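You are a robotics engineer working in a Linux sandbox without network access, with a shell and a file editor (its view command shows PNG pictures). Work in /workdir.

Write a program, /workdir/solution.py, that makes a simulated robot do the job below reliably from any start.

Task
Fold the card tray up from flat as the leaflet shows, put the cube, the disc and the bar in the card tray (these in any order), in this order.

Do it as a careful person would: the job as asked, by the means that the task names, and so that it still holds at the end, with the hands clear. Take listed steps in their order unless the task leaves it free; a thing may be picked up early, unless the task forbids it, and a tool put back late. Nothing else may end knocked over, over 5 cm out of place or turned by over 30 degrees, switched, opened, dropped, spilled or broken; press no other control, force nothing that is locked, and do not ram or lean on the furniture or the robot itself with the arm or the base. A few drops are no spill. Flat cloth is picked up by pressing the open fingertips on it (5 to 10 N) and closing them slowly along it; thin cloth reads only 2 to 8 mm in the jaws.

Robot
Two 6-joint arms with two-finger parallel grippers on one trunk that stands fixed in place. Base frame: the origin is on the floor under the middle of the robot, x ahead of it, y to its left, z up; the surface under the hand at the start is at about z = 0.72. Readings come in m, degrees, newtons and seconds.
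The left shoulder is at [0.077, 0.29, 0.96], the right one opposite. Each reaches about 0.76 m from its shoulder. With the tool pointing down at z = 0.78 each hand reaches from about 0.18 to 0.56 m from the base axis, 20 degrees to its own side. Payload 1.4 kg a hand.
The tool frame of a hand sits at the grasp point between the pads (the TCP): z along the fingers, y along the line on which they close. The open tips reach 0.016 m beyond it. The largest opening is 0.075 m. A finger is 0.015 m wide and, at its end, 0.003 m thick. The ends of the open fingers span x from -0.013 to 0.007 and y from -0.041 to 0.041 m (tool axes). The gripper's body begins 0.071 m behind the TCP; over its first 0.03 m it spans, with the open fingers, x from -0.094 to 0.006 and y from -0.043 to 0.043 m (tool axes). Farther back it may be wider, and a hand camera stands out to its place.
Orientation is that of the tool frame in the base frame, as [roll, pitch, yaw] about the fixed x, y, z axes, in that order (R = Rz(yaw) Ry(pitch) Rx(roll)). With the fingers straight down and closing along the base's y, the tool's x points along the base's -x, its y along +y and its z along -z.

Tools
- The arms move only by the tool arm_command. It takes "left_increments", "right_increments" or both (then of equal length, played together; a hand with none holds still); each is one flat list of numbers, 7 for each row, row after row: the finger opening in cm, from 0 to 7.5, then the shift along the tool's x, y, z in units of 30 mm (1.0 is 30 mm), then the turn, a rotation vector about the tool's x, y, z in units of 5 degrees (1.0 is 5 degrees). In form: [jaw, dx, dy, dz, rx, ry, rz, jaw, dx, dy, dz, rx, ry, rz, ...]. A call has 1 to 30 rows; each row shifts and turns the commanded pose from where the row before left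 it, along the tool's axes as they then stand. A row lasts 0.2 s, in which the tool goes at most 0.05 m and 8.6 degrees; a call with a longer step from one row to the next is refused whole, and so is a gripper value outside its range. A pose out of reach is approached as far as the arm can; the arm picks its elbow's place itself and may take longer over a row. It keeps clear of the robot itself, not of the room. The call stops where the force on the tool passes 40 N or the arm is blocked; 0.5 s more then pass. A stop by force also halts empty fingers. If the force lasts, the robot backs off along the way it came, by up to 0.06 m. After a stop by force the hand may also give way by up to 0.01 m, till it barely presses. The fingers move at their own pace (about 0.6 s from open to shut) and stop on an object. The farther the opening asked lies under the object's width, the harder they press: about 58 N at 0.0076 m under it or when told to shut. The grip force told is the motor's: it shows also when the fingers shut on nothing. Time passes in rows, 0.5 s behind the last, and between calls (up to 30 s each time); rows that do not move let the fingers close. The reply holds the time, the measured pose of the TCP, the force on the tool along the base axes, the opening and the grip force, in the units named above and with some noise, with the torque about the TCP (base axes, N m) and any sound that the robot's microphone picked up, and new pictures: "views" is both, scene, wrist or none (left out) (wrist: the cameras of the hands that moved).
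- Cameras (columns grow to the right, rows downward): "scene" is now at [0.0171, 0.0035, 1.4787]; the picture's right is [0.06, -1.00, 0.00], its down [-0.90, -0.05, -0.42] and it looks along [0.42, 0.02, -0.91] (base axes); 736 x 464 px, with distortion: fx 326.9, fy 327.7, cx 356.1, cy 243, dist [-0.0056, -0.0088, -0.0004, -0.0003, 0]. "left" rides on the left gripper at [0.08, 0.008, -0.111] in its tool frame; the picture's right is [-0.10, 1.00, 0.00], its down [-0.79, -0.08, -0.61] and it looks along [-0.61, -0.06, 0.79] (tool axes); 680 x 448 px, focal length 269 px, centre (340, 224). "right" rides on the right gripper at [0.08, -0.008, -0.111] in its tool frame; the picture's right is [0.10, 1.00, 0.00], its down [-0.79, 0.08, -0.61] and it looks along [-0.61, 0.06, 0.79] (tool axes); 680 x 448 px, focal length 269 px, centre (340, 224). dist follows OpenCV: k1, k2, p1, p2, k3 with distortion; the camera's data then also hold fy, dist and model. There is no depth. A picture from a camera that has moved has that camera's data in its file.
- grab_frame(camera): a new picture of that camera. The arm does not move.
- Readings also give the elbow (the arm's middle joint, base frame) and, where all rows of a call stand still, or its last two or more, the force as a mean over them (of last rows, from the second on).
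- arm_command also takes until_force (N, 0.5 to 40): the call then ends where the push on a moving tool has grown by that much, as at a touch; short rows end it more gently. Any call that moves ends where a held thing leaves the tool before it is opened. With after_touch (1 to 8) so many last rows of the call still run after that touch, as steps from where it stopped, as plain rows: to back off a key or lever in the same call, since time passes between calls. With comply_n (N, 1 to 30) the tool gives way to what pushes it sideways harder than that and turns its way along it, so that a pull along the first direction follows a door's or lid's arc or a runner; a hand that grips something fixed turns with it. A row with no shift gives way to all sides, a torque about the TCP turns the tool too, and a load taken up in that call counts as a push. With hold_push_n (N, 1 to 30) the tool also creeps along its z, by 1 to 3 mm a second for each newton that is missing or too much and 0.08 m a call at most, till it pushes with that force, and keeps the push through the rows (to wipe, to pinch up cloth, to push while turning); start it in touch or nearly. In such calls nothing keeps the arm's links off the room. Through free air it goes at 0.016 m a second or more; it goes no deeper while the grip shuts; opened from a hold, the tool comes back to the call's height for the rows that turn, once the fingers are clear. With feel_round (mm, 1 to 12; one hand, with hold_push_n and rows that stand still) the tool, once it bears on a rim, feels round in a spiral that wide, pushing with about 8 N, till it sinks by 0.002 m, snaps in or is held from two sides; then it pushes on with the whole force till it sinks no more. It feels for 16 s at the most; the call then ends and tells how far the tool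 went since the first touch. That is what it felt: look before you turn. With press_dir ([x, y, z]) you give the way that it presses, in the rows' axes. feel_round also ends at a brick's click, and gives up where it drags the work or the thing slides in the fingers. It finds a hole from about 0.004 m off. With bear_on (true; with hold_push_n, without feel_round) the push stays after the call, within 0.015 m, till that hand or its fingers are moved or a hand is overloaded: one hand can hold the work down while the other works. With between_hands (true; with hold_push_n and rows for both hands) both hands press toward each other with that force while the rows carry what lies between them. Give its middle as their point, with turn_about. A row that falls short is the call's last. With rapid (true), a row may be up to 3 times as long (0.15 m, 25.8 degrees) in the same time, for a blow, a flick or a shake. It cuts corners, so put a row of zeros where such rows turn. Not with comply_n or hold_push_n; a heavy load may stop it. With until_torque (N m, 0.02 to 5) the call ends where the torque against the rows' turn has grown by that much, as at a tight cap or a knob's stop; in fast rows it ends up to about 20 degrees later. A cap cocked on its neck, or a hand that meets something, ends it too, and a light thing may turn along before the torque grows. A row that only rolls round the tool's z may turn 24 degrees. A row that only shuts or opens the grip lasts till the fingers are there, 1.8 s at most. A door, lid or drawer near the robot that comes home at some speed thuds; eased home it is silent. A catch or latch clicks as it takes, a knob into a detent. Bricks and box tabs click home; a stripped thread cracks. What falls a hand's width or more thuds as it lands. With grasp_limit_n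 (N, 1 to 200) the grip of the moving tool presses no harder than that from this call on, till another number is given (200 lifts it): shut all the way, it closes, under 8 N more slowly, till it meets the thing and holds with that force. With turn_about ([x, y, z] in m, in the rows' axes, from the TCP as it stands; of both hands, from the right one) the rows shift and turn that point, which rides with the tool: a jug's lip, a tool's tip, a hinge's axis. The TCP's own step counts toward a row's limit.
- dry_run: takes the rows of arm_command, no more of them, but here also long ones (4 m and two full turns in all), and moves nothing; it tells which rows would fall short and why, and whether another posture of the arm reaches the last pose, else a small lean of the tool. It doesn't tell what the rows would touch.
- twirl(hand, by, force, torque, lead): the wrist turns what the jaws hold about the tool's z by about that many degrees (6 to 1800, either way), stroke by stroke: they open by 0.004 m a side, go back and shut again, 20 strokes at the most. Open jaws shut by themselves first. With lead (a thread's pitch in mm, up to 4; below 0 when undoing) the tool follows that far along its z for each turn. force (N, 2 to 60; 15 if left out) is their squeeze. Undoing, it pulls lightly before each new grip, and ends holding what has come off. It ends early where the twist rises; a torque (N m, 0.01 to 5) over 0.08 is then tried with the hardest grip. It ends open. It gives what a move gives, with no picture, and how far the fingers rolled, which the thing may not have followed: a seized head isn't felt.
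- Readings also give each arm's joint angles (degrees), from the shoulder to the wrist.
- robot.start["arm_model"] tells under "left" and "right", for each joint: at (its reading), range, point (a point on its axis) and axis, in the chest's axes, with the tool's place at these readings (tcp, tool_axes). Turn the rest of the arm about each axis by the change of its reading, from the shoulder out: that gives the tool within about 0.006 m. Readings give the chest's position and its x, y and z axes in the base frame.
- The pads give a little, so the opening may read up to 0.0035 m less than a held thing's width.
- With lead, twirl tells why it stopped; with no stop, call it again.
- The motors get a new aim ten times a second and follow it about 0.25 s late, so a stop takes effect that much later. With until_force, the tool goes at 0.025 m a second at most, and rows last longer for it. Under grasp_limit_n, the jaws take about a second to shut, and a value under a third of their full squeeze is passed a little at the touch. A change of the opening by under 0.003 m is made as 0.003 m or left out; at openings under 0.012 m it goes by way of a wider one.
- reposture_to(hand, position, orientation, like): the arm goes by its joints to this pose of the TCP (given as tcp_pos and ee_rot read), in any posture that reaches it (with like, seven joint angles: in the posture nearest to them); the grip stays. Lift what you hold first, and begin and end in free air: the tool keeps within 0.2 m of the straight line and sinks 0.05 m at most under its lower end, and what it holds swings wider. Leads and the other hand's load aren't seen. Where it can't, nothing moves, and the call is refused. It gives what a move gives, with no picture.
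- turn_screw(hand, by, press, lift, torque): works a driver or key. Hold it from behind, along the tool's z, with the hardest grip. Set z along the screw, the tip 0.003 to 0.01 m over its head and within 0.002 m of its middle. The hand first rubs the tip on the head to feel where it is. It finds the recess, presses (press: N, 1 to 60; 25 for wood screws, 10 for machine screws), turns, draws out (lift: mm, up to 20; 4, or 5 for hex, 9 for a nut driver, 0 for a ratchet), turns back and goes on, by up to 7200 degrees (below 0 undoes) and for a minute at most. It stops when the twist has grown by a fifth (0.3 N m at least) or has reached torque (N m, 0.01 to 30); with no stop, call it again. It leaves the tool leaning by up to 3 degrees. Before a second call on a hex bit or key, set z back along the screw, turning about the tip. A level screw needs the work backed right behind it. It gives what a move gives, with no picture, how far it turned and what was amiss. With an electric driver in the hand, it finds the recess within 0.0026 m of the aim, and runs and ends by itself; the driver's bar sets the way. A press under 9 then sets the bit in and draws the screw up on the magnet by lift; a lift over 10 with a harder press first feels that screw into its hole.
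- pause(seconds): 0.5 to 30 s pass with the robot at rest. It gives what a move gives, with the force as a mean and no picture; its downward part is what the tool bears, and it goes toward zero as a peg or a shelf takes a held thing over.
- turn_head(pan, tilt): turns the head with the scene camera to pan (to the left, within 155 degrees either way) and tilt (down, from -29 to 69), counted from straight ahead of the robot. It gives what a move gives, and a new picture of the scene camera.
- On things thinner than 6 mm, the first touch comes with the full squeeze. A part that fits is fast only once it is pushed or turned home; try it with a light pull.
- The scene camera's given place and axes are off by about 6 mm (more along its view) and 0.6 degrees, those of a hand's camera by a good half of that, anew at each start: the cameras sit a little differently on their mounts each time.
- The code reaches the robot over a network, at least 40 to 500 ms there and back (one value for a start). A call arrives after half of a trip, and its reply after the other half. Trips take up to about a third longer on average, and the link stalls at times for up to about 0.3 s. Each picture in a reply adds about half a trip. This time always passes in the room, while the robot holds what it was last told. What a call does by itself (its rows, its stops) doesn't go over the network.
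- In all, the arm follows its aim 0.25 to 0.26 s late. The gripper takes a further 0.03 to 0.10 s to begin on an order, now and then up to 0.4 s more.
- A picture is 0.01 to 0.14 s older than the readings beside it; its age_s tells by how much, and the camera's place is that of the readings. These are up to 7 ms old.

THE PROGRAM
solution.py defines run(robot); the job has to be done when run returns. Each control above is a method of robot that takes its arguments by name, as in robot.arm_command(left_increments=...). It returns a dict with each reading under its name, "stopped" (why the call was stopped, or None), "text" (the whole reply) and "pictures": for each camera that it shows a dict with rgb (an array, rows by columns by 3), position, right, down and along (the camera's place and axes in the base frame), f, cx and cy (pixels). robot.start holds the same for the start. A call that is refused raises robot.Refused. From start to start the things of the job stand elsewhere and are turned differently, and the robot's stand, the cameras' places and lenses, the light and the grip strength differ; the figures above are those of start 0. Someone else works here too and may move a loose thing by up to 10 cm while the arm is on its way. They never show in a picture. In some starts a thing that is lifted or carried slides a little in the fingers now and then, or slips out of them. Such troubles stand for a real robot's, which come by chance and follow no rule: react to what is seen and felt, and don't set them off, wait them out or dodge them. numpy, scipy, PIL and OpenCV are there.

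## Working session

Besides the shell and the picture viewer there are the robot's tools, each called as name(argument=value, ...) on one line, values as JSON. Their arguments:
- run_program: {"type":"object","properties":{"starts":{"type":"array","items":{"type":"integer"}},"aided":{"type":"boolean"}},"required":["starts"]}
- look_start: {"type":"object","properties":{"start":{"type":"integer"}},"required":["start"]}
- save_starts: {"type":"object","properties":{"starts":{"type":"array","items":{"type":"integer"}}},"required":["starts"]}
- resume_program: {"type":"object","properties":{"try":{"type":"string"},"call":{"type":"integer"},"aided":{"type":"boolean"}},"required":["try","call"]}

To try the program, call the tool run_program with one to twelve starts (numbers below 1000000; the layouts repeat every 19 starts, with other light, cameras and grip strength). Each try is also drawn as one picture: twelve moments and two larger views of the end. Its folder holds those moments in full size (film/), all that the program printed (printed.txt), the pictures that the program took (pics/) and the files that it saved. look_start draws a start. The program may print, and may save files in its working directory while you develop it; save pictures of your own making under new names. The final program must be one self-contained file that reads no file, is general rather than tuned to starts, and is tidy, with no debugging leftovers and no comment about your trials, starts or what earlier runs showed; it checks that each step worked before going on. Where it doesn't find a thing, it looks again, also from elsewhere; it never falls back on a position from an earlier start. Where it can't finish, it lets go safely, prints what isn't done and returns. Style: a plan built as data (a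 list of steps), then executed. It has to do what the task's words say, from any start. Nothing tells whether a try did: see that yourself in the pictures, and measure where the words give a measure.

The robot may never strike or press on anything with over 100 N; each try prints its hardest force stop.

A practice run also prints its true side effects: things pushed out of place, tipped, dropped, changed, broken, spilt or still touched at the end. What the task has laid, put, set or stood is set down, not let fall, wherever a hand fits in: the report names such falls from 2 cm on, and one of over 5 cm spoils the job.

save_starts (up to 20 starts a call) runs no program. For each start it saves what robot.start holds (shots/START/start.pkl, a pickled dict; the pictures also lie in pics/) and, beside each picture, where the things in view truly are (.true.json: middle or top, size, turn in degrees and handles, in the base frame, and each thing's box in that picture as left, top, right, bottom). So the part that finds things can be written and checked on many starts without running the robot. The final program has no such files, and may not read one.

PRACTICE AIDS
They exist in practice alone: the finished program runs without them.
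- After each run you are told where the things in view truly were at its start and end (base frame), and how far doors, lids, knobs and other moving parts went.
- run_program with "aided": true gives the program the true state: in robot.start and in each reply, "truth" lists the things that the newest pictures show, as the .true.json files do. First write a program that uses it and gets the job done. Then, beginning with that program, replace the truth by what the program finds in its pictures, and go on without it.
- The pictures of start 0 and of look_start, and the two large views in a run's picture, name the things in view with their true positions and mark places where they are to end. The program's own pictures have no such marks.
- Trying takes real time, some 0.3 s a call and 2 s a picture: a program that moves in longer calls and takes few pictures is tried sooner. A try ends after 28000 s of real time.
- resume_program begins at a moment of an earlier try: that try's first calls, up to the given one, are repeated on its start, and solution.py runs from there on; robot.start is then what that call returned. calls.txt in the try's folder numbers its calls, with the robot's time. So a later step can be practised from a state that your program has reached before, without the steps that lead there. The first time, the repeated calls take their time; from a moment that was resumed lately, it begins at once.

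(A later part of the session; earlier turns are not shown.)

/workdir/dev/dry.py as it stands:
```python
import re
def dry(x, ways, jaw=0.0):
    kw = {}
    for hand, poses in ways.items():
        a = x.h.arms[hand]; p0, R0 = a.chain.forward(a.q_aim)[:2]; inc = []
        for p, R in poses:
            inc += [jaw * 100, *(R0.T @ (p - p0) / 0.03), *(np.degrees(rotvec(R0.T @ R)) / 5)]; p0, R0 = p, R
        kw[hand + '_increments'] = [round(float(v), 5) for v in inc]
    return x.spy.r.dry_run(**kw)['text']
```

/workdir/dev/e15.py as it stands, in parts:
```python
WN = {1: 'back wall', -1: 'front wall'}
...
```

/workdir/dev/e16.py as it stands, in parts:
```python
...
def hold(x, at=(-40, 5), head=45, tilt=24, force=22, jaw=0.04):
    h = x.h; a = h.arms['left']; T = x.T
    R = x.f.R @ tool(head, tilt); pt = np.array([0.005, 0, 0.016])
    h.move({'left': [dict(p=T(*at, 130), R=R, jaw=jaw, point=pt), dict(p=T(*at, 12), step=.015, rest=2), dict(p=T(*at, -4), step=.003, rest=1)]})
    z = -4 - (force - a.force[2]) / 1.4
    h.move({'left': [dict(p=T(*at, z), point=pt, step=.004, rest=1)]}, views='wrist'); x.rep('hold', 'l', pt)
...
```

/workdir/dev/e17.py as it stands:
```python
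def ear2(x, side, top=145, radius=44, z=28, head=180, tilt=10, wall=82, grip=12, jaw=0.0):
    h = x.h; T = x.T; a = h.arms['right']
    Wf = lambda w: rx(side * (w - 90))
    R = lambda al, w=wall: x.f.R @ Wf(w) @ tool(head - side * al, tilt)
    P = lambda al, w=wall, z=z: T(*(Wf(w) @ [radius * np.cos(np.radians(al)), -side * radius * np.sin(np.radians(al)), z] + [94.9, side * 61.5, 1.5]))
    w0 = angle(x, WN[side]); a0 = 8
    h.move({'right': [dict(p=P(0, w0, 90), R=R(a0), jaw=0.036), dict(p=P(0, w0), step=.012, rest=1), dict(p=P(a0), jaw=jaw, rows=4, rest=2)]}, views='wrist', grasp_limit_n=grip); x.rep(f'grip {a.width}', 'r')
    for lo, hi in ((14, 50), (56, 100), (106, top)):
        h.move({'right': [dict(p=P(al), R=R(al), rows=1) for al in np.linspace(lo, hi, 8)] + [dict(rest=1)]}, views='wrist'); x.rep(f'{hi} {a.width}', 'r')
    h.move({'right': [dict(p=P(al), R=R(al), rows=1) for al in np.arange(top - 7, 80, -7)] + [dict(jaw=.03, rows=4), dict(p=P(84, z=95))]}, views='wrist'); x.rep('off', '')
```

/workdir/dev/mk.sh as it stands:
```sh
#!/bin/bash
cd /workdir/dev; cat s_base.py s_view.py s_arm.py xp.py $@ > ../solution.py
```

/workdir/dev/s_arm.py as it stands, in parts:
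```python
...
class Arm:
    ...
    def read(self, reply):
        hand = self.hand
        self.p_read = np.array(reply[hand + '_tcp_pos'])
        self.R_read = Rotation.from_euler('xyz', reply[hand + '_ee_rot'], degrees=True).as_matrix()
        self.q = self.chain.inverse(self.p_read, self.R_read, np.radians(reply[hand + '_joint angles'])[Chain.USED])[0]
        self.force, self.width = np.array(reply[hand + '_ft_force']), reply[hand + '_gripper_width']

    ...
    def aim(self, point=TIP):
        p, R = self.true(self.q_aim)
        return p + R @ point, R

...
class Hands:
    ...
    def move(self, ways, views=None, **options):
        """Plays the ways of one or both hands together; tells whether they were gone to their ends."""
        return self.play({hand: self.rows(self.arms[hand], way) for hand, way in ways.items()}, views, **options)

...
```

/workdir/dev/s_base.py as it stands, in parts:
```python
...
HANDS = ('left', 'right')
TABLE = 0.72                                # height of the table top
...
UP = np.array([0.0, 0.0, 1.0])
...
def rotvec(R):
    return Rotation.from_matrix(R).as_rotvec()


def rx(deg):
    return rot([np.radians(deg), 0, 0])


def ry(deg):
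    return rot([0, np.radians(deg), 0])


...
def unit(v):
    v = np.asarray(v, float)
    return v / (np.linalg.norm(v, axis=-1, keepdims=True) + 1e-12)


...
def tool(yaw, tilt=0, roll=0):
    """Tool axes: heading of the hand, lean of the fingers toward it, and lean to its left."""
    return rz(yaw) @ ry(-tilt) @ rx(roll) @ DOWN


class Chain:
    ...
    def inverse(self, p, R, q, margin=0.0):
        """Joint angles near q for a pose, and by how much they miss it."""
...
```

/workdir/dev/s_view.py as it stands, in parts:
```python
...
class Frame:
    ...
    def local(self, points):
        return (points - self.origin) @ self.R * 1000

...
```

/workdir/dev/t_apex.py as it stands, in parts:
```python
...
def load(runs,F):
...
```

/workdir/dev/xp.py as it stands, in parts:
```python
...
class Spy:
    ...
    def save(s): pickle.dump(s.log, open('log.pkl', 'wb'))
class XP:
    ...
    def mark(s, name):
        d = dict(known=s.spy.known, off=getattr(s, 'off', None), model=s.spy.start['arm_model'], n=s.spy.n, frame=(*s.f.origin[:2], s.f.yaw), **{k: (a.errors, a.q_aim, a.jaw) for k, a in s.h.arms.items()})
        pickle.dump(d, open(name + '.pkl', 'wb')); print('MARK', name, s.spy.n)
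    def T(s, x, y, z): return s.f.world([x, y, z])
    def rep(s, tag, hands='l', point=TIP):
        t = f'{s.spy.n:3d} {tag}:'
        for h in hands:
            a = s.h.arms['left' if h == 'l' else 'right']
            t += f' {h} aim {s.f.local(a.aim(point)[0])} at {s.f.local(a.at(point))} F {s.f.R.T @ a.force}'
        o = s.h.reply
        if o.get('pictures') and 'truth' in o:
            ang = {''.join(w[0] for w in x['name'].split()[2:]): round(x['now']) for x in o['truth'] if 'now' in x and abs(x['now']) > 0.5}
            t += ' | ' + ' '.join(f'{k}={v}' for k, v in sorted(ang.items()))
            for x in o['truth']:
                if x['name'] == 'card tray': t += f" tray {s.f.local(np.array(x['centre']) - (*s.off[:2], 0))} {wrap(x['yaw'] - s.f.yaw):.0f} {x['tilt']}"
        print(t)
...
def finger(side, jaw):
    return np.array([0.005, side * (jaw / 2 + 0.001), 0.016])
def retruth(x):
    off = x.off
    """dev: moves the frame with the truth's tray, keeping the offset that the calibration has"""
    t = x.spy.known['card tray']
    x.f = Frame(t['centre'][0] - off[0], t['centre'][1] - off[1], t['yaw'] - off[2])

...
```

resume_program(try="030_start10", call=54, aided=true)

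```text
start 10: the program crashed; ended at 243 s after 10 calls; force stops 0; side effects: lab tray is still touched; lab tray right front ear is still touched; picture: runs/031_start10/film.png
truly, at the start (base frame, m): card tray middle [0.384, -0.102, 0.721], turned -132.0 degrees; cube middle [0.686, -0.085, 0.736], turned 31.0 degrees; card tray inside top [0.387, -0.105, 0.723], turned -132.0 degrees; disc middle [0.667, 0.176, 0.73], turned -100.0 degrees; bar middle [0.578, 0.119, 0.729], turned -167.0 degrees; card tray left front ear middle [0.402, 0.047, 0.721], turned to 0.0 degrees (shut 90.0, open 0.0); card tray right outer wall middle [0.3, -0.195, 0.721], turned to 0.0 degrees (shut 90.0, open 0.0); card tray right front ear middle [0.238, -0.134, 0.721], turned to 0.0 degrees (shut 90.0, open 0.0); card tray right wall top middle [0.28, -0.217, 0.721], turned to 0.0 degrees (shut 90.0, open 0.0); card tray right inner wall middle [0.261, -0.239, 0.721], turned to 0.0 degrees (shut 90.0, open 0.0); card tray front wall middle [0.319, -0.043, 0.721], turned to 0.0 degrees (shut 90.0, open 0.0); card tray right back ear middle [0.367, -0.251, 0.721], turned to 0.0 degrees (shut 90.0, open 0.0); card tray back wall middle [0.45, -0.161, 0.721], turned to 0.0 degrees (shut 90.0, open 0.0); card tray left outer wall middle [0.468, -0.009, 0.721], turned to 0.0 degrees (shut 90.0, open 0.0); card tray left wall top middle [0.488, 0.013, 0.721], turned to 0.0 degrees (shut 90.0, open 0.0); card tray left inner wall middle [0.508, 0.035, 0.721], turned to 0.0 degrees (shut 90.0, open 0.0)
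truly, at the end (base frame, m): card tray middle [0.41, -0.116, 0.721], turned -105.0 degrees; cube middle [0.686, -0.085, 0.736], turned 31.0 degrees; card tray inside top [0.413, -0.117, 0.723], turned -105.0 degrees; disc middle [0.667, 0.176, 0.73], turned -100.0 degrees; bar middle [0.578, 0.119, 0.729], turned -167.0 degrees; card tray right front ear middle [0.349, -0.19, 0.75], turned to 105.6 degrees (shut 90.0, open 0.0); card tray right outer wall middle [0.376, -0.237, 0.722], turned to 0.1 degrees (shut 90.0, open 0.0); card tray back wall middle [0.476, -0.134, 0.747], turned to 73.6 degrees (shut 90.0, open 0.0); card tray right back ear middle [0.424, -0.227, 0.753], turned to 72.9 degrees (shut 90.0, open 0.0); card tray front wall middle [0.347, -0.099, 0.748], turned to 83.3 degrees (shut 90.0, open 0.0); card tray left outer wall middle [0.443, 0.004, 0.722], turned to 0.3 degrees (shut 90.0, open 0.0); card tray right wall top middle [0.368, -0.265, 0.722], turned to 0.0 degrees (shut 90.0, open 0.0); card tray left back ear middle [0.509, -0.017, 0.746], turned to -1.0 degrees (shut 90.0, open 0.0); card tray left front ear middle [0.379, 0.019, 0.747], turned to -1.1 degrees (shut 90.0, open 0.0); card tray left wall top middle [0.451, 0.033, 0.722], turned to 0.0 degrees (shut 90.0, open 0.0); card tray right inner wall middle [0.361, -0.294, 0.722], turned to -0.0 degrees (shut 90.0, open 0.0)
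truly, parts that move: card tray left front ear turns from 90 (shut) to 0 (open) degrees: 0 at the start, -1.2 to 0 on the way, -1.1 at the end; card tray right outer wall turns from 90 (shut) to 0 (open) degrees: 0 at the start, 0 to 0.1 on the way, 0.1 at the end; card tray right front ear turns from 90 (shut) to 0 (open) degrees: 0 at the start, -1.2 to 105.6 on the way, 105.6 at the end; card tray right wall top turns from 90 (shut) to 0 (open) degrees: 0 at the start, 0 to 0 on the way, 0 at the end; card tray right inner wall turns from 90 (shut) to 0 (open) degrees: 0 at the start, 0 to 0 on the way, -0 at the end; card tray front wall turns from 90 (shut) to 0 (open) degrees: 0 at the start, 0 to 83.3 on the way, 83.3 at the end; card tray right back ear turns from 90 (shut) to 0 (open) degrees: 0 at the start, -1 to 140.2 on the way, 72.9 at the end; card tray back wall turns from 90 (shut) to 0 (open) degrees: 0 at the start, 0 to 82.1 on the way, 73.6 at the end
=-1 lfe=-1 rbe=140 rfe=-1 tray [1.  0.3 1. ] 0 0
 59 off: | bw=74 fw=73 lbe=-1 lfe=-1 rbe=73 rfe=-1 tray [0.7 1.2 1. ] 0 0
 60 grip 0.0028: r aim [132.5 -60.2  30. ] at [131.6 -61.3  31.9] F [-0.4  0.8  3.2] | bw=74 fw=81 lbe=-1 lfe=-1 rbe=73 rfe=6 tray [1.  0.3 1. ] 0 0
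 61 50 0.0024: r aim [119.3 -36.6  33.3] at [119.3 -37.9  35.1] F [ 2.4 -2.6  0.1] | bw=74 fw=82 lbe=-1 lfe=-1 rbe=73 rfe=48 tray [0.7 1.2 1. ] 0 0
 62 100 0.0024: r aim [ 88.3 -28.3  34.4] at [ 89.4 -28.   35.5] F [ 3.6 -2.7  2.2] | bw=74 fw=83 lbe=-1 lfe=-1 rbe=73 rfe=98 tray [0.7 1.2 1. ] 0 0
   [63] right hand out of reach, approached as far as the arm can: row 2 (row 2: the arm would meet the other arm; short by 0.003 m and 4.0 degrees)
 63 145 0.0028: r aim [ 84.7 -29.1  35.6] at [ 84.7 -29.1  35.6] F [ 3.8 -3.   1.2] | bw=74 fw=83 lbe=-1 lfe=-1 rbe=73 rfe=105 tray [0.7 1.2 1. ] 0 0
Traceback (most recent call last):
  File "solution.py", line 569, in run
    ear2(x, 1); ear2(x, -1, head=0, tilt=5, radius=38)
                ~~~~^^^^^^^^^^^^^^^^^^^^^^^^^^^^^^^^^^
  File "solution.py", line 565, in ear2
    h.move({'right': [dict(p=P(al), R=R(al), rows=1) for al in np.arange(top - 7, 80, -7)] + [dict(jaw=.03, rows=4), dict(p=P(84, z=95))]}, views='wrist'); x.rep('off', '')
    ~~~~~~^^^^^^^^^^^^^^^^^^^^^^^^^^^^^^^^^^^^^^^^^^^^^^^^^^^^^^^^^^^^^^^^^^^^^^^^^^^^^^^^^^^^^^^^^^^^^^^^^^^^^^^^^^^^^^^^^^^^^^^^^^^^^^^^^^^^^^^^^^^^^^^^
  File "solution.py", line 406, in move
    return self.play({hand: self.rows(self.arms[hand], way) for hand, way in ways.items()}, views, **options)
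           ~~~~~~~~~^^^^^^^^^^^^^^^^^^^^^^^^^^^^^^^^^^^^^^^^^^^^^^^^^^^^^^^^^^^^^^^^^^^^^^^^^^^^^^^^^^^^^^^^^
  File "solution.py", line 421, in play
    reply = self.call('arm_command', **arguments)
  File "solution.py", line 368, in call
    self.reply = getattr(self.robot, name)(**arguments)
                 ~~~~~~~~~~~~~~~~~~~~~~~~~^^^^^^^^^^^^^
  File "solution.py", line 439, in f
    o = getattr(s.r, name)(**kw); s.n += 1; s.log.append((name, kw, o))
Refused: row 1 steps farther than a row can; nothing moved
```

```bash
cd /workdir/dev
cat > r.py <<'EOF'
def run(robot):
    x = XP(robot); h = x.h; rng = np.random.default_rng(1); out = []
    h.move({'left': [dict(p=np.array([0.33, 0.2, 0.9]), R=tool(0, 10), jaw=0.04)], 'right': [dict(p=np.array([0.34, -0.3, 0.9]), R=tool(0, 0), jaw=0.04)]})
    a, b = h.arms['right'], h.arms['left']
    while len(out) < 900:
        RL = tool(rng.uniform(-140, 10), rng.uniform(-5, 35), rng.uniform(-25, 25)); pL = np.array([rng.uniform(.33, .43), rng.uniform(-.08, 0), 0.74])
        R = tool(rng.uniform(-100, 125), rng.uniform(-15, 35), rng.uniform(-35, 35)); z = rng.uniform(0.74, 0.82); ang = np.radians(rng.uniform(-130, -70))
        P = np.array([[pL[0] + d * np.cos(ang), pL[1] + d * np.sin(ang), z] for d in np.arange(0.34, 0.0, -0.015)])
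        if b.chain.inverse(pL, RL, b.q)[1] > 1e-3 or a.chain.inverse(P[0], R, a.q)[1] > 1e-3 or a.chain.inverse(P[14], R, a.q)[1] > 1e-3: continue
        t = dry(x, {'left': [(pL, RL)] * len(P), 'right': [(p, R) for p in P]}, 0.04)
        out.append((pL, RL, P, R, t))
    pickle.dump(out, open('arms.pkl', 'wb'))
EOF
./mk.sh dry.py r.py
```

```text
(no output)
```

run_program(starts=[10], aided=true)

```text
start 10: the program ran to its end; ended at 239 s after 901 calls; force stops 0; side effects: none; picture: runs/032_start10/film.png
truly, at the start (base frame, m): card tray middle [0.384, -0.102, 0.721], turned -132.0 degrees; cube middle [0.686, -0.085, 0.736], turned 31.0 degrees; card tray inside top [0.387, -0.105, 0.723], turned -132.0 degrees; disc middle [0.667, 0.176, 0.73], turned -100.0 degrees; bar middle [0.578, 0.119, 0.729], turned -167.0 degrees; card tray left front ear middle [0.402, 0.047, 0.721], turned to 0.0 degrees (shut 90.0, open 0.0); card tray right outer wall middle [0.3, -0.195, 0.721], turned to 0.0 degrees (shut 90.0, open 0.0); card tray right front ear middle [0.238, -0.134, 0.721], turned to 0.0 degrees (shut 90.0, open 0.0); card tray right wall top middle [0.28, -0.217, 0.721], turned to 0.0 degrees (shut 90.0, open 0.0); card tray right inner wall middle [0.261, -0.239, 0.721], turned to 0.0 degrees (shut 90.0, open 0.0); card tray front wall middle [0.319, -0.043, 0.721], turned to 0.0 degrees (shut 90.0, open 0.0); card tray right back ear middle [0.367, -0.251, 0.721], turned to 0.0 degrees (shut 90.0, open 0.0); card tray back wall middle [0.45, -0.161, 0.721], turned to 0.0 degrees (shut 90.0, open 0.0); card tray left outer wall middle [0.468, -0.009, 0.721], turned to 0.0 degrees (shut 90.0, open 0.0); card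 tray left wall top middle [0.488, 0.013, 0.721], turned to 0.0 degrees (shut 90.0, open 0.0); card tray left inner wall middle [0.508, 0.035, 0.721], turned to 0.0 degrees (shut 90.0, open 0.0)
truly, at the end (base frame, m): card tray middle [0.384, -0.102, 0.721], turned -132.0 degrees; cube middle [0.686, -0.085, 0.736], turned 31.0 degrees; card tray inside top [0.387, -0.105, 0.723], turned -132.0 degrees; disc middle [0.667, 0.176, 0.73], turned -100.0 degrees; bar middle [0.578, 0.119, 0.729], turned -167.0 degrees; card tray right back ear middle [0.367, -0.251, 0.721], turned to 0.0 degrees (shut 90.0, open 0.0); card tray right inner wall middle [0.261, -0.239, 0.721], turned to 0.0 degrees (shut 90.0, open 0.0); card tray right wall top middle [0.28, -0.217, 0.721], turned to 0.0 degrees (shut 90.0, open 0.0); card tray right outer wall middle [0.3, -0.195, 0.721], turned to 0.0 degrees (shut 90.0, open 0.0); card tray left front ear middle [0.402, 0.047, 0.721], turned to 0.0 degrees (shut 90.0, open 0.0); card tray back wall middle [0.45, -0.161, 0.721], turned to 0.0 degrees (shut 90.0, open 0.0); card tray right front ear middle [0.238, -0.134, 0.721], turned to 0.0 degrees (shut 90.0, open 0.0); leaflet middle [0.611, -0.375, 0.853], turned -138.0 degrees; black air hose middle [0.182, -0.456, 0.724]; card tray left inner wall middle [0.508, 0.035, 0.721], turned to 0.0 degrees (shut 90.0, open 0.0); card tray left wall top middle [0.488, 0.013, 0.721], turned to 0.0 degrees (shut 90.0, open 0.0)
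truly, parts that move: card tray left front ear turns from 90 (shut) to 0 (open) degrees: 0 at the start, 0 to 0 on the way, 0 at the end; card tray right outer wall turns from 90 (shut) to 0 (open) degrees: 0 at the start, 0 to 0 on the way, 0 at the end; card tray right front ear turns from 90 (shut) to 0 (open) degrees: 0 at the start, 0 to 0 on the way, 0 at the end; card tray right wall top turns from 90 (shut) to 0 (open) degrees: 0 at the start, 0 to 0 on the way, 0 at the end; card tray right inner wall turns from 90 (shut) to 0 (open) degrees: 0 at the start, 0 to 0 on the way, 0 at the end; card tray front wall turns from 90 (shut) to 0 (open) degrees: 0 at the start, 0 to 0 on the way, 0 at the end; card tray right back ear turns from 90 (shut) to 0 (open) degrees: 0 at the start, 0 to 0 on the way, 0 at the end; card tray back wall turns from 90 (shut) to 0 (open) degrees: 0 at the start, 0 to 0 on the way, 0 at the end
```

```bash
cd /workdir; python - <<'EOF'
import pickle,re,collections,glob
out=pickle.load(open(glob.glob('runs/*/arms.pkl')[-1],'rb'))
c=collections.Counter(re.sub(r'[\d.]+(, \d+)*','N',o[-1])[:170] for o in out)
for k,v in c.most_common(6): print(v,k)
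for o in out[:3]: print(o[-1])
EOF
```

```text
574 right hand would fall short: row N (row N: the arm would meet the other arm; short by N m and N degrees; another posture of the arm reaches the last pose)
183 right hand would fall short: row N (row N: the arm would meet the robot's body; short by N m and N degrees; another posture of the arm reaches the last pose)
68 right hand would fall short: row N (row N: the arm would meet the other arm; short by N m and N degrees; no clear posture reaches the last pose from here; it does with th
43 every row is in reach
14 right hand would fall short: row N (row N: the arm would meet the robot's body; short by N m and N degrees; no clear posture reaches the last pose from here; it does with
10 right hand would fall short: row N (row N: joint N at its end (N is at the shoulder); short by N m and N degrees; no clear posture reaches the last pose from here; it doe
right hand would fall short: row 1, 2, 3, 4, 5, 6, 7, 8, 9, 10, 11, 12, 13, 14, 15, 16, 17, 18, 19, 20, 21, 22, 23 (row 1: the arm would meet the robot's body; short by 0.04 m and 6.0 degrees; another posture of the arm reaches the last pose)
right hand would fall short: row 15, 16, 17, 18, 19, 20, 21, 22, 23 (row 15: the arm would meet the other arm; short by 0.011 m and 0.0 degrees; another posture of the arm reaches the last pose)
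right hand would fall short: row 12, 13, 14, 15, 16, 17, 18, 19, 20, 21, 22, 23 (row 12: the arm would meet the other arm; short by 0.006 m and 0.0 degrees; another posture of the arm reaches the last pose)
```

```bash
cd /workdir/dev; cat > chain2.py <<'EOF'
def turns(axis, angles):
    """Turns about x, y or z (0, 1, 2) by any array of angles in radians."""
    c, s = np.cos(angles), np.sin(angles)
    R = np.zeros(np.shape(angles) + (3, 3))
    i, j = (axis + 1) % 3, (axis + 2) % 3
    R[..., axis, axis], R[..., i, i], R[..., j, j], R[..., j, i], R[..., i, j] = 1, c, c, s, -s
    return R


class Chain:
    """The six joints of an arm, sized from the model that the robot gives. Takes one pose or arrays of them."""
    USED = [0, 1, 3, 4, 5, 6]

    def __init__(self, start, hand):
        model = start['arm_model'][hand]
        q = np.radians(model['at'])[self.USED]
        self.range = np.radians(model['range'])[self.USED]
        points = np.array(model['point'])[self.USED] + UP * round(start['chest position'][2], 3)
        self.foot = np.array([*points[0, :2], points[1, 2]])
        shoulder, elbow, wrist, last = (points[1:5] - self.foot) @ turns(2, q[0])
        self.out, self.upper, self.fore = shoulder[0], np.linalg.norm(elbow - shoulder), np.linalg.norm(wrist - elbow)
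        self.bend = np.arctan2(*(wrist - elbow)[::2]) - q[1] - q[2]
        self.drop, self.hand = (last - wrist) @ turns(1, q[1:4].sum())[:, 2], np.zeros(3)
        centre, R = self.forward(q)[:2]
        self.hand = (np.array(model['tcp']) + UP * round(start['chest position'][2], 3) - centre) @ R

    def forward(self, q):
        """The TCP, the tool's axes, the places of shoulder, elbow, wrist and wrist centre, and the wrist's axes."""
        q = np.moveaxis(q, -1, 0)
        swing = turns(2, q[0])
        places = [self.foot + self.out * swing[..., 0]]
        for length, angle in ((self.upper, q[1]), (self.fore, q[1] + q[2] + self.bend), (self.drop, q[1:4].sum(0))):
            link = swing @ turns(1, angle)
            places.append(places[-1] + length * link[..., 2])
        R = link @ turns(0, q[4] - np.pi / 2) @ turns(2, q[5])
        return places[-1] + R @ self.hand, R, np.stack(places, -2), link

    def inverse(self, p, R):
        """The joint angles for a pose, and how many degrees they have to spare (below 0: out of reach)."""
        centre = p - R @ self.hand - self.foot
        swing = np.arctan2(centre[..., 1], centre[..., 0])
        M = turns(2, -swing) @ R
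        pitch = np.arctan2(M[..., 0, 2], M[..., 2, 2]) % (2 * np.pi)
        r = np.hypot(centre[..., 0], centre[..., 1]) - self.out - self.drop * np.sin(pitch)
        z = centre[..., 2] - self.drop * np.cos(pitch)
        cos = (r * r + z * z - self.upper ** 2 - self.fore ** 2) / (2 * self.upper * self.fore)
        elbow = np.arccos(np.clip(cos, -1, 1))
        lift = np.arctan2(r, z) - np.arctan2(self.fore * np.sin(elbow), self.upper + self.fore * np.cos(elbow))
        q = np.stack([swing, lift, elbow - self.bend, pitch - lift - elbow + self.bend,
                      np.pi / 2 - np.arcsin(np.clip(M[..., 1, 2], -1, 1)), np.arctan2(M[..., 1, 0], M[..., 1, 1])], -1)
        spare = np.degrees(np.minimum(q - self.range[:, 0], self.range[:, 1] - q).min(-1))
        return q, np.minimum(spare, (0.96 - cos) * 100)
EOF
cat > fit2.py <<'EOF'
exec(open('s_base.py').read()); Old=Chain; exec(open('chain2.py').read())
import re,glob
np.set_printoptions(precision=3,suppress=True,linewidth=200)
o=pickle.load(open('../shots/10/start.pkl','rb')); C={h:Chain(o,h) for h in HANDS}
for h in HANDS:
    c=C[h]; print(c.foot,c.out,c.upper,c.fore,np.degrees(c.bend),c.drop,c.hand)
    q=np.radians([10,30,70,50,110,-40]); p,R=c.forward(q)[:2]; p2,R2=Old(o,h).forward(q)[:2]; print((p-p2)*1000,np.degrees(rotvec(R@R2.T)),np.degrees(c.inverse(p,R)[0]))
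A=[];B=[]
for R,y,z,xs,t in pickle.load(open('../runs/029_start10/plate.pkl','rb')):
    m=re.search(r'\(row (\d+): (.*?); short by ([\d.]+) m and ([\d.]+)',t)
    if m and 'body' in m[2] and int(m[1])>1 and float(m[4])<1: A.append(C['right'].inverse(np.array([xs[int(m[1])-1]+float(m[3]),y,z]),R)[0])
for pL,RL,P,R,t in pickle.load(open('../runs/032_start10/arms.pkl','rb')):
    m=re.search(r'\(row (\d+): (.*?); short by ([\d.]+) m and ([\d.]+)',t)
    if m and 'other' in m[2] and int(m[1])>1 and float(m[4])<1 and 'left' not in t: B.append((C['left'].inverse(pL,RL)[0],C['right'].inverse(P[int(m[1])-1]+unit(P[0]-P[1])*float(m[3]),R)[0]))
A=np.array(A);B=np.array(B);print(len(A),len(B))
FA=C['right'].forward(A);FL=C['left'].forward(B[:,0]);FR=C['right'].forward(B[:,1])
def sph(F,S,W,sg):
    p,R,pl,link=F
    return np.concatenate([p[:,None]+np.einsum('nij,kj->nki',R,S[:,:3]*(1,sg,1)),pl[:,3:4]+np.einsum('nij,kj->nki',link,W[:,:3])],1),np.concatenate([S[:,3],W[:,3]])
S0=np.array([[.087,-.009,-.122,.028],[.04,-.005,-.13,.018],[-.015,.045,-.075,.027],[-.015,-.045,-.075,.027],[-.07,.045,-.075,.027],[-.07,-.045,-.075,.027],[-.044,0,-.12,.045],[-.044,0,-.17,.04],[-.005,.02,-.005,.02],[-.005,-.02,-.005,.02],[-.025,.025,-.04,.03],[-.025,-.025,-.04,.03]])
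W0=np.array([[0,0,0,.035],[-.04,0,0,.035],[0,0,-.074,.045],[-.04,0,-.04,.03]])
n=S0.size
def clear(th):
    X,z0,z1,mg=th[:4]; S=th[4:4+n].reshape(-1,4); W=th[4+n:].reshape(-1,4)
    S2=S.copy(); S2[8:,1]+=np.sign(S[8:,1])*.0175
    c,r=sph(FA,S2,W,1); dx=c[...,0]-X; dz=np.maximum(z0-c[...,2],c[...,2]-z1)
    d1=np.hypot(np.maximum(dx,0),np.maximum(dz,0))+np.minimum(np.maximum(dx,dz),0)-r
    cl,r=sph(FL,S,W,-1); cr,r=sph(FR,S,W,1)
    d2=np.linalg.norm(cl[:,:,None]-cr[:,None],axis=-1)-r[:,None]-r-mg
    return d1,d2
th0=np.concatenate([[.148,.803,.848,0],S0.ravel(),W0.ravel()])
def f(th):
    d1,d2=clear(th); return np.concatenate([d1.min(1),d2.min((1,2)),(th-th0)*0.2])
r=least_squares(f,th0,loss='soft_l1',f_scale=.004,max_nfev=25)
d1,d2=clear(r.x); print(r.x[:4]); 
for e in(d1.min(1),d2.min((1,2))): print(np.percentile(e,[1,5,25,50,75,95,99]))
k=d2.shape[1]; am=d2.reshape(len(d2),-1).argmin(1)
print(np.c_[r.x[4:].reshape(-1,4),np.bincount(d1.argmin(1),minlength=k),np.bincount(am//k,minlength=k)+np.bincount(am%k,minlength=k)])
EOF
time python fit2.py
```

```text
[0.06 0.3  0.96] 0.009383434991675188 0.2639750366985484 0.252206522516766 -19.129817385939695 0.07382755138367408 [ 0.035 -0.344  0.19 ]
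[ 192.071 -216.566  194.158] [-71.801   0.002  71.262] [ 10.  30.  70.  50. 110. -40.]
[ 0.06 -0.3   0.96] 0.019952944071931728 0.2640415686970521 0.2522053528377222 -13.764731999151955 0.07404239273997827 [0.044 0.    0.166]
[-0.06   0.027  0.01 ] [-0.006  0.005 -0.009] [ 10.  30.  70.  50. 110. -40.]
831 649
[ 0.144  0.801  0.851 -0.009]
[-0.012 -0.006 -0.002 -0.     0.002  0.007  0.013]
[-0.036 -0.023 -0.008  0.     0.007  0.026  0.055]
[[  0.091  -0.01   -0.122   0.032 288.    100.   ]
 [  0.028   0.04   -0.135   0.004  10.     26.   ]
 [ -0.004   0.065  -0.073   0.022  74.    154.   ]
 [  0.001  -0.054  -0.061   0.029  54.     36.   ]
 [ -0.099   0.056  -0.067   0.027  78.    233.   ]
 [ -0.196  -0.104  -0.079   0.032  15.    250.   ]
 [ -0.034  -0.003  -0.126   0.006   0.     28.   ]
 [ -0.044   0.003  -0.195   0.044  75.     92.   ]
 [  0.012   0.037  -0.005   0.019  50.     46.   ]
 [  0.012  -0.025   0.009   0.019  33.     16.   ]
 [ -0.043   0.029  -0.013   0.016   5.     60.   ]
 [ -0.069  -0.03   -0.059   0.013   0.     43.   ]
 [ -0.002  -0.12    0.065   0.035   1.    138.   ]
 [ -0.034   0.038   0.044  -0.009   0.      8.   ]
 [  0.019   0.016  -0.074   0.045 148.     18.   ]
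 [ -0.076  -0.005  -0.01    0.024   0.     50.   ]]
real	0m11.644s
user	0m11.676s
sys	0m2.093s
```

```bash
cd /workdir/dev; python - <<'EOF'
s=open('chain2.py').read()
a=s.index("        q = np.radians(model['at'])"); b=s.index("    def forward")
s=s[:a]+'''        chest, sense = UP * round(start['chest position'][2], 3), np.array([model['axis'][0][2], 1, 1, 1, 1, 1])
        q = np.radians(model['at'])[self.USED] * sense
        self.range = np.sort(np.radians(model['range'])[self.USED] * sense[:, None])
        points = np.array(model['point'])[self.USED] + chest
        self.foot = np.array([*points[0, :2], points[1, 2]])
        shoulder, elbow, wrist, last = (points[1:5] - self.foot) @ turns(2, q[0])
        self.out, self.upper, self.fore = shoulder[0], np.linalg.norm(elbow - shoulder), np.linalg.norm(wrist - elbow)
        self.bend = np.arctan2(*(wrist - elbow)[::2]) - q[1] - q[2]
        self.drop, self.hand = (last - wrist) @ turns(1, q[1:4].sum())[:, 2], np.zeros(3)
        self.hand = np.array(model['tool_axes']) @ (model['tcp'] + chest - self.forward(q)[0])

'''+s[b:]
open('chain2.py','w').write(s)
s=open('fit2.py').read()
s=s.replace("Old(o,h).forward(q)","Old(o,h).forward(q*([-1,1,1,1,-1,-1] if h=='left' else 1)+([0,0,0,0,np.pi,0] if h=='left' else 0))")
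open('fit2.py','w').write(s)
EOF
time python fit2.py
```

```text
[0.06 0.3  0.96] 0.019962384784073466 0.2639750366985484 0.252206522516766 -13.777462521641715 0.0739708684182013 [ 0.044 -0.     0.166]
[0.002 0.016 0.008] [-0.001  0.002 -0.001] [ 10.  30.  70.  50. 110. -40.]
[ 0.06 -0.3   0.96] 0.019952944071931728 0.2640415686970521 0.2522053528377222 -13.764731999151955 0.07404239273997827 [0.044 0.    0.166]
[-0.058  0.017  0.006] [-0.006  0.005 -0.009] [ 10.  30.  70.  50. 110. -40.]
831 649
[ 0.153  0.8    0.851 -0.029]
[-0.005 -0.004 -0.001 -0.     0.001  0.004  0.011]
[-0.013 -0.008 -0.003 -0.     0.003  0.007  0.013]
[[  0.087  -0.008  -0.122   0.027 275.     60.   ]
 [  0.05   -0.003  -0.123   0.02    9.     20.   ]
 [ -0.005   0.053  -0.061   0.024  66.     56.   ]
 [ -0.005  -0.05   -0.056   0.028  55.      1.   ]
 [ -0.085   0.053  -0.063   0.023  63.     92.   ]
 [ -0.089  -0.031  -0.07    0.025   0.     58.   ]
 [ -0.046   0.002  -0.149   0.045  40.    115.   ]
 [ -0.042   0.001  -0.177   0.041  53.     19.   ]
 [  0.002   0.022  -0.004   0.023  44.     17.   ]
 [ -0.004  -0.019   0.003   0.024  36.      7.   ]
 [ -0.028   0.036  -0.035   0.021  16.     22.   ]
 [ -0.025  -0.034  -0.048   0.024   3.     12.   ]
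 [ -0.     -0.     -0.      0.035   0.      0.   ]
 [ -0.067  -0.004  -0.001   0.052   0.    731.   ]
 [ -0.007  -0.002  -0.071   0.065 171.     88.   ]
 [ -0.04    0.     -0.04    0.03    0.      0.   ]]
real	0m12.509s
user	0m12.435s
sys	0m2.428s
```

```bash
cd /workdir/dev; cat > e18.py <<'EOF'
def release(x, hand='left', up=110):
    a = x.h.arms[hand]; p, R = a.aim()
    p[2] = TABLE + 0.01
    x.h.move({hand: [dict(p=p, step=.006), dict(p=p + UP * up / 1000)]})
def pry_end(x, top, grip, force, tilt=5, xi=142):
    h = x.h; a = h.arms['right']; T = x.T
    Rf = lambda r: x.f.R @ ry(-r) @ tool(90, tilt)
    jaw = 0.074; pt = finger(1, jaw); z = -4
    h.move({'right': [dict(p=T(xi, 0, 80), R=Rf(-3), jaw=jaw, point=pt), dict(p=T(xi, 0, 9), step=.01, rest=2), dict(p=T(xi, 0, z), step=.003, rest=1)]})
    z -= (force - a.force[2]) / 1.4
    h.move({'right': [dict(p=T(xi, 0, z), point=pt, step=.004), dict(jaw=0, rows=3, rest=3)]}, grasp_limit_n=grip)
    w0 = a.width; pt = finger(1, w0); xx = x.f.local(a.aim(pt)[0])[0] - 3; x.rep(f'shut {w0} {h.reply["right_grip_force"]}', 'r', pt)
    for lo, hi in zip([-3] + top, top):
        h.move({'right': [dict(p=T(xx, 0, z + max(0, r - 20) * 0.1), point=pt, R=Rf(r), rows=1) for r in np.linspace(lo, hi, int((hi - lo) / 2.5))[1:]] + [dict(rest=1)]}, views='wrist')
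        x.rep(f'roll {hi} {a.width} {h.reply["right_grip_force"]}', 'r', finger(1, a.width))
    h.move({'right': [dict(p=T(xx, 0, 0), point=pt, jaw=0.075, rows=3, rest=1), dict(p=T(xx, 0, 15), point=pt), dict(p=T(xx, 0, 80), R=Rf(0), point=pt)]}, views='wrist'); x.rep('off', '')
EOF
python - <<'EOF'
s=open('/workdir/dev/xp.py').read()
s=s.replace("if 'now' in x and abs(x['now']) > 0.5}","if 'now' in x and abs(x['now']) > 1.5}")
open('/workdir/dev/xp.py','w').write(s)
EOF
cat > r.py <<'EOF'
def run(robot):
    x = XP(robot, '/workdir/runs/030_start10/held.pkl'); h = x.h; T = x.T
    try:
        release(x, up=30); hold(x, at=(-58, 0), head=20, tilt=29)
        ear2(x, 1, top=155); ear2(x, -1, head=0, tilt=10, radius=38, top=152)
        x.mark('ears')
        pry_end(x, [12, 24], 15, 22)
        x.mark('pried')
    except Trouble as e: print(e)
    finally:
        x.spy.save()
EOF
./mk.sh e15.py e16.py e17.py e18.py r.py
```

```text
(no output)
```

resume_program(try="030_start10", call=54, aided=true)

```text
start 10: the program ran to its end; ended at 277 s after 18 calls; force stops 0; side effects: lab tray is still touched; picture: runs/033_start10/film.png
truly, at the start (base frame, m): card tray middle [0.384, -0.102, 0.721], turned -132.0 degrees; cube middle [0.686, -0.085, 0.736], turned 31.0 degrees; card tray inside top [0.387, -0.105, 0.723], turned -132.0 degrees; disc middle [0.667, 0.176, 0.73], turned -100.0 degrees; bar middle [0.578, 0.119, 0.729], turned -167.0 degrees; card tray left front ear middle [0.402, 0.047, 0.721], turned to 0.0 degrees (shut 90.0, open 0.0); card tray right outer wall middle [0.3, -0.195, 0.721], turned to 0.0 degrees (shut 90.0, open 0.0); card tray right front ear middle [0.238, -0.134, 0.721], turned to 0.0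 degrees (shut 90.0, open 0.0); card tray right wall top middle [0.28, -0.217, 0.721], turned to 0.0 degrees (shut 90.0, open 0.0); card tray right inner wall middle [0.261, -0.239, 0.721], turned to 0.0 degrees (shut 90.0, open 0.0); card tray front wall middle [0.319, -0.043, 0.721], turned to 0.0 degrees (shut 90.0, open 0.0); card tray right back ear middle [0.367, -0.251, 0.721], turned to 0.0 degrees (shut 90.0, open 0.0); card tray back wall middle [0.45, -0.161, 0.721], turned to 0.0 degrees (shut 90.0, open 0.0); card tray left outer wall middle [0.468, -0.009, 0.721], turned to 0.0 degrees (shut 90.0, open 0.0); card tray left wall top middle [0.488, 0.013, 0.721], turned to 0.0 degrees (shut 90.0, open 0.0); card tray left inner wall middle [0.508, 0.035, 0.721], turned to 0.0 degrees (shut 90.0, open 0.0)
truly, at the end (base frame, m): card tray middle [0.418, -0.123, 0.721], turned -103.0 degrees; cube middle [0.686, -0.085, 0.736], turned 31.0 degrees; card tray inside top [0.422, -0.124, 0.723], turned -103.0 degrees; disc middle [0.667, 0.176, 0.73], turned -100.0 degrees; card tray left outer wall middle [0.447, -0.001, 0.722], turned to 0.8 degrees (shut 90.0, open 0.0); card tray left front ear middle [0.378, 0.011, 0.746], turned to -1.1 degrees (shut 90.0, open 0.0); card tray left back ear middle [0.513, -0.02, 0.746], turned to -1.0 degrees (shut 90.0, open 0.0); card tray left wall top middle [0.453, 0.028, 0.722], turned to 0.0 degrees (shut 90.0, open 0.0); card tray front wall middle [0.351, -0.107, 0.747], turned to 73.3 degrees (shut 90.0, open 0.0); card tray right inner wall middle [0.376, -0.302, 0.723], turned to 2.7 degrees (shut 90.0, open 0.0); card tray back wall middle [0.485, -0.139, 0.747], turned to 73.6 degrees (shut 90.0, open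 0.0); card tray right wall top middle [0.383, -0.274, 0.722], turned to 0.4 degrees (shut 90.0, open 0.0); card tray right front ear middle [0.352, -0.214, 0.753], turned to 71.9 degrees (shut 90.0, open 0.0); card tray right outer wall middle [0.39, -0.245, 0.721], turned to -0.0 degrees (shut 90.0, open 0.0); card tray right back ear middle [0.437, -0.231, 0.753], turned to 77.2 degrees (shut 90.0, open 0.0); card tray left inner wall middle [0.46, 0.056, 0.723], turned to -0.0 degrees (shut 90.0, open 0.0)
truly, parts that move: card tray left front ear turns from 90 (shut) to 0 (open) degrees: 0 at the start, -1.2 to 0 on the way, -1.1 at the end; card tray right outer wall turns from 90 (shut) to 0 (open) degrees: 0 at the start, -0.1 to 0.1 on the way, -0 at the end; card tray right front ear turns from 90 (shut) to 0 (open) degrees: 0 at the start, -1.2 to 131.3 on the way, 71.9 at the end; card tray right wall top turns from 90 (shut) to 0 (open) degrees: 0 at the start, 0 to 15 on the way, 0.4 at the end; card tray right inner wall turns from 90 (shut) to 0 (open) degrees: 0 at the start, -0.1 to 15.8 on the way, 2.7 at the end; card tray front wall turns from 90 (shut) to 0 (open) degrees: 0 at the start, 0 to 81.4 on the way, 73.3 at the end; card tray right back ear turns from 90 (shut) to 0 (open) degrees: 0 at the start, -1 to 143.6 on the way, 77.2 at the end; card tray back wall turns from 90 (shut) to 0 (open) degrees: 0 at the start, 0 to 82.5 on the way, 73.6 at the end
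 57 hold: l aim [-58.   -0.  -12.4] at [-59.4  -1.5  -0.8] F [ -6.2 -11.   22.9] | bw=72 fw=73 tray [0. 0. 1.] 0 0
 58 grip 0.0024: r aim [138.5  59.3  30.1] at [140.4  59.8  29.8] F [ 2.1 -4.5 -0.5] | bw=82 fw=73 rbe=8 tray [0.7 1.2 2. ] 0 0
 59 50 0.0028: r aim [123.2  32.   33.9] at [124.9  32.5  33. ] F [-0.5  3.  -3.2] | bw=82 fw=73 rbe=49 tray [0.7 1.2 1. ] 0 0
 60 100 0.0028: r aim [87.3 22.5 35.3] at [88.4 22.7 34.7] F [ 0.5 -1.  -1.9] | bw=82 fw=73 rbe=99 tray [1.7 1.5 2. ] 0 0
 61 155 0.0028: r aim [55.  47.  31.8] at [60.8 37.6 34.5] F [ 8.7 -8.2  0.8] | bw=81 fw=73 rbe=144 tray [1.9 0.5 3. ] -3 1
 62 off: | bw=74 fw=73 rbe=77 tray [2.9 0.8 1. ] -3 0
 63 grip 0.0028: r aim [132.5 -60.2  30. ] at [135.3 -62.9  29.8] F [ 2.3 -1.7 -0.5] | bw=74 fw=81 rbe=77 rfe=10 tray [2.9 0.8 2. ] -3 0
 64 50 0.0024: r aim [119.3 -36.6  33.3] at [122.4 -36.2  33.4] F [ 1.  -3.1  0.2] | bw=74 fw=81 rbe=77 rfe=51 tray [3.6 2.  1. ] -3 0
 65 100 0.0024: r aim [ 88.3 -28.3  34.4] at [ 88.6 -26.4  35. ] F [ 1.6 -2.7  1.7] | bw=74 fw=80 rbe=77 rfe=101 tray [3.6 2.  1. ] -3 0
 66 152 0.0028: r aim [ 61.3 -47.7  31.7] at [ 65.6 -28.8  35.7] F [15.8 10.7  5.3] | bw=74 fw=77 rbe=77 rfe=131 tray [2.8 9.  2. ] 1 0
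 67 off: | bw=74 fw=73 rbe=77 rfe=72 tray [ 3.5 10.2  1. ] 2 0
MARK ears 67
 69 shut 0.064 10.0: r aim [147.   -0.   -7.4] at [150.9  -1.9  -0.9] F [ 0.9  3.2 25.3]
 70 roll 12 0.0619 9.1: r aim [145.    0.   -6.9] at [150.   -1.   -0.1] F [ 2.8 -1.3 19.8] | bw=74 fw=73 rbe=77 rfe=72 riw=10 rwt=9 tray [ 5.4 10.8  1. ] 2 0
 71 roll 24 0.0508 3.9: r aim [150.    0.   -4.1] at [160.1  -1.4   2. ] F [ 3.1 -2.1  7.7] | bw=74 fw=74 rbe=77 rfe=77 riw=16 rwt=15 tray [ 5.4 10.8  1. ] 2 0
 72 off: | bw=74 fw=73 rbe=77 rfe=72 riw=3 tray [ 5.4 10.8  1. ] 2 0
MARK pried 72
```

```bash
cd /workdir/dev; grep -E "^ 5[5-8]" ../runs/031_start10/printed.txt | cut -c1-170; cat > e19.py <<'EOF'
def pitch(x, side, top=68, xt=60, head=180, tilt=-20, r=26):
    h = x.h; T = x.T; th = angle(x, WN[side]); hinge = np.array([98.3, 0, 0])
    W = lambda r: np.array([xt, side * (61.5 + r * np.cos(np.radians(th))), 1.5 + r * np.sin(np.radians(th))])
    P = lambda b, r=r: T(*(ry(b) @ (W(r) - hinge) + hinge + (0, 0, b / 40)))
    R = lambda b: x.f.R @ ry(b) @ rx(side * (th - 90)) @ tool(head, tilt)
    h.move({'right': [dict(p=P(0, 90), R=R(0), jaw=.036), dict(p=P(0), step=.01, rest=1), dict(jaw=0, rows=4)]}, grasp_limit_n=200)
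    for lo, hi in ((0, 30), (30, 50), (50, top)):
        h.move({'right': [dict(p=P(b), R=R(b), rows=1) for b in np.linspace(lo, hi, 8)[1:]] + [dict(rest=1)]}, views='wrist'); x.rep(f'pitch {hi}', 'r')
    h.move({'right': [dict(p=P(b), R=R(b), rows=1) for b in np.linspace(top, 0, 16)[1:]] + [dict(rest=1), dict(jaw=.036, rows=3), dict(p=P(0, 100))]}, views='wrist'); x.rep('off', ''); retruth(x)
EOF
cat > r.py <<'EOF'
def run(robot):
    x = XP(robot, '/workdir/runs/033_start10/ears.pkl'); h = x.h; T = x.T
    try:
        release(x); h.move({'left': [dict(p=np.array([0.3, 0.2, 0.95]), R=tool(-40, 15))]}, views='wrist'); retruth(x)
        pitch(x, -1)
        x.mark('pitched')
    except Trouble as e: print(e)
    finally:
        x.spy.save()
EOF
./mk.sh e15.py e16.py e17.py e18.py e19.py r.py
```

```text
 55 grip 0.0088: r aim [138.5  59.3  30.1] at [140.6  60.4  30. ] F [-1.5  5.7 -2.4] | bw=77 fw=73 lbe=-1 lfe=-1 rbe=9 rfe=-1 tray [0. 0. 1.] 0 0
 56 50 0.0024: r aim [123.2  32.   33.9] at [125.5  32.4  33.9] F [-0.9  2.7 -3.7] | bw=82 fw=73 lbe=-1 lfe=-1 rbe=49 rfe=-1 tray [0. 0. 1.] 0 0
 57 100 0.0028: r aim [87.3 22.5 35.3] at [88.6 21.8 35.3] F [ 2.6 -4.8 -3. ] | bw=82 fw=73 lbe=-1 lfe=-1 rbe=99 rfe=-1 tray [1.  0.3 1. ] 0 0
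 58 145 0.0028: r aim [61.1 38.3 33.6] at [61.1 38.3 33.6] F [ 3.5 -4.6 -2.1] | bw=81 fw=73 lbe=-1 lfe=-1 rbe=140 rfe=-1 tray [1.  0.3 1. ] 0 0
```

resume_program(try="033_start10", call=67, aided=true)

```text
start 10: the program ran to its end; ended at 285 s after 7 calls; force stops 0; side effects: none; picture: runs/034_start10/film.png
truly, at the start (base frame, m): card tray middle [0.384, -0.102, 0.721], turned -132.0 degrees; cube middle [0.686, -0.085, 0.736], turned 31.0 degrees; card tray inside top [0.387, -0.105, 0.723], turned -132.0 degrees; disc middle [0.667, 0.176, 0.73], turned -100.0 degrees; bar middle [0.578, 0.119, 0.729], turned -167.0 degrees; card tray left front ear middle [0.402, 0.047, 0.721], turned to 0.0 degrees (shut 90.0, open 0.0); card tray right outer wall middle [0.3, -0.195, 0.721], turned to 0.0 degrees (shut 90.0, open 0.0); card tray right front ear middle [0.238, -0.134, 0.721], turned to 0.0 degrees (shut 90.0, open 0.0); card tray right wall top middle [0.28, -0.217, 0.721], turned to 0.0 degrees (shut 90.0, open 0.0); card tray right inner wall middle [0.261, -0.239, 0.721], turned to 0.0 degrees (shut 90.0, open 0.0); card tray front wall middle [0.319, -0.043, 0.721], turned to 0.0 degrees (shut 90.0, open 0.0); card tray right back ear middle [0.367, -0.251, 0.721], turned to 0.0 degrees (shut 90.0, open 0.0); card tray back wall middle [0.45, -0.161, 0.721], turned to 0.0 degrees (shut 90.0, open 0.0); card tray left outer wall middle [0.468, -0.009, 0.721], turned to 0.0 degrees (shut 90.0, open 0.0); card tray left wall top middle [0.488, 0.013, 0.721], turned to 0.0 degrees (shut 90.0, open 0.0); card tray left inner wall middle [0.508, 0.035, 0.721], turned to 0.0 degrees (shut 90.0, open 0.0)
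truly, at the end (base frame, m): card tray middle [0.421, -0.119, 0.721], turned -102.0 degrees; cube middle [0.686, -0.085, 0.736], turned 31.0 degrees; card tray inside top [0.425, -0.12, 0.723], turned -102.0 degrees; disc middle [0.667, 0.176, 0.73], turned -100.0 degrees; bar middle [0.578, 0.119, 0.729], turned -167.0 degrees; card tray front wall middle [0.353, -0.104, 0.747], turned to 72.1 degrees (shut 90.0, open 0.0); card tray right front ear middle [0.355, -0.211, 0.753], turned to 71.3 degrees (shut 90.0, open 0.0); card tray right outer wall middle [0.395, -0.238, 0.735], turned to 30.7 degrees (shut 90.0, open 0.0); card tray right wall top middle [0.39, -0.263, 0.75], turned to 1.3 degrees (shut 90.0, open 0.0); card tray right inner wall middle [0.385, -0.287, 0.766], turned to 1.3 degrees (shut 90.0, open 0.0); card tray right back ear middle [0.443, -0.227, 0.754], turned to 76.4 degrees (shut 90.0, open 0.0); card tray back wall middle [0.489, -0.134, 0.747], turned to 71.6 degrees (shut 90.0, open 0.0); card tray left front ear middle [0.378, 0.015, 0.745], turned to -1.1 degrees (shut 90.0, open 0.0); card tray left outer wall middle [0.447, 0.003, 0.722], turned to 0.7 degrees (shut 90.0, open 0.0); card tray left wall top middle [0.453, 0.032, 0.722], turned to 0.0 degrees (shut 90.0, open 0.0); card tray left back ear middle [0.515, -0.014, 0.745], turned to -1.0 degrees (shut 90.0, open 0.0)
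truly, parts that move: card tray left front ear turns from 90 (shut) to 0 (open) degrees: 0 at the start, -1.2 to 0 on the way, -1.1 at the end; card tray right outer wall turns from 90 (shut) to 0 (open) degrees: 0 at the start, 0 to 66.2 on the way, 30.7 at the end; card tray right front ear turns from 90 (shut) to 0 (open) degrees: 0 at the start, -1.2 to 131.3 on the way, 71.3 at the end; card tray right wall top turns from 90 (shut) to 0 (open) degrees: 0 at the start, 0 to 1.6 on the way, 1.3 at the end; card tray right inner wall turns from 90 (shut) to 0 (open) degrees: 0 at the start, 0 to 1.4 on the way, 1.3 at the end; card tray front wall turns from 90 (shut) to 0 (open) degrees: 0 at the start, 0 to 81.4 on the way, 72.1 at the end; card tray right back ear turns from 90 (shut) to 0 (open) degrees: 0 at the start, -1 to 143.6 on the way, 76.4 at the end; card tray back wall turns from 90 (shut) to 0 (open) degrees: 0 at the start, 0 to 82.5 on the way, 71.6 at the end
 71 pitch 30: r aim [ 78.3 -69.   42.8] at [ 89.8 -71.5  41.6] F [-2.1  2.4 -0.1] | bw=74 fw=73 rbe=77 rfe=72 row=26 rwt=2 tray [26.2 -2.2 47. ] -1 27
 72 pitch 50: r aim [ 93.9 -69.   47.6] at [104.3 -70.1  45.2] F [1.  0.9 5.5] | bw=74 fw=73 rbe=76 rfe=72 row=48 tray [47.1  0.6 74. ] -2 47
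 73 pitch 68: r aim [108.4 -69.   47.1] at [113.2 -67.4  45.6] F [-0.3 -3.2  3.4] | bw=72 fw=72 rbe=80 rfe=80 row=66 tray [64.5  0.5 93. ] 0 67
 74 off: | bw=72 fw=72 rbe=76 rfe=71 row=31 tray [-2.6  2.5  1. ] 1 0
MARK pitched 74
```

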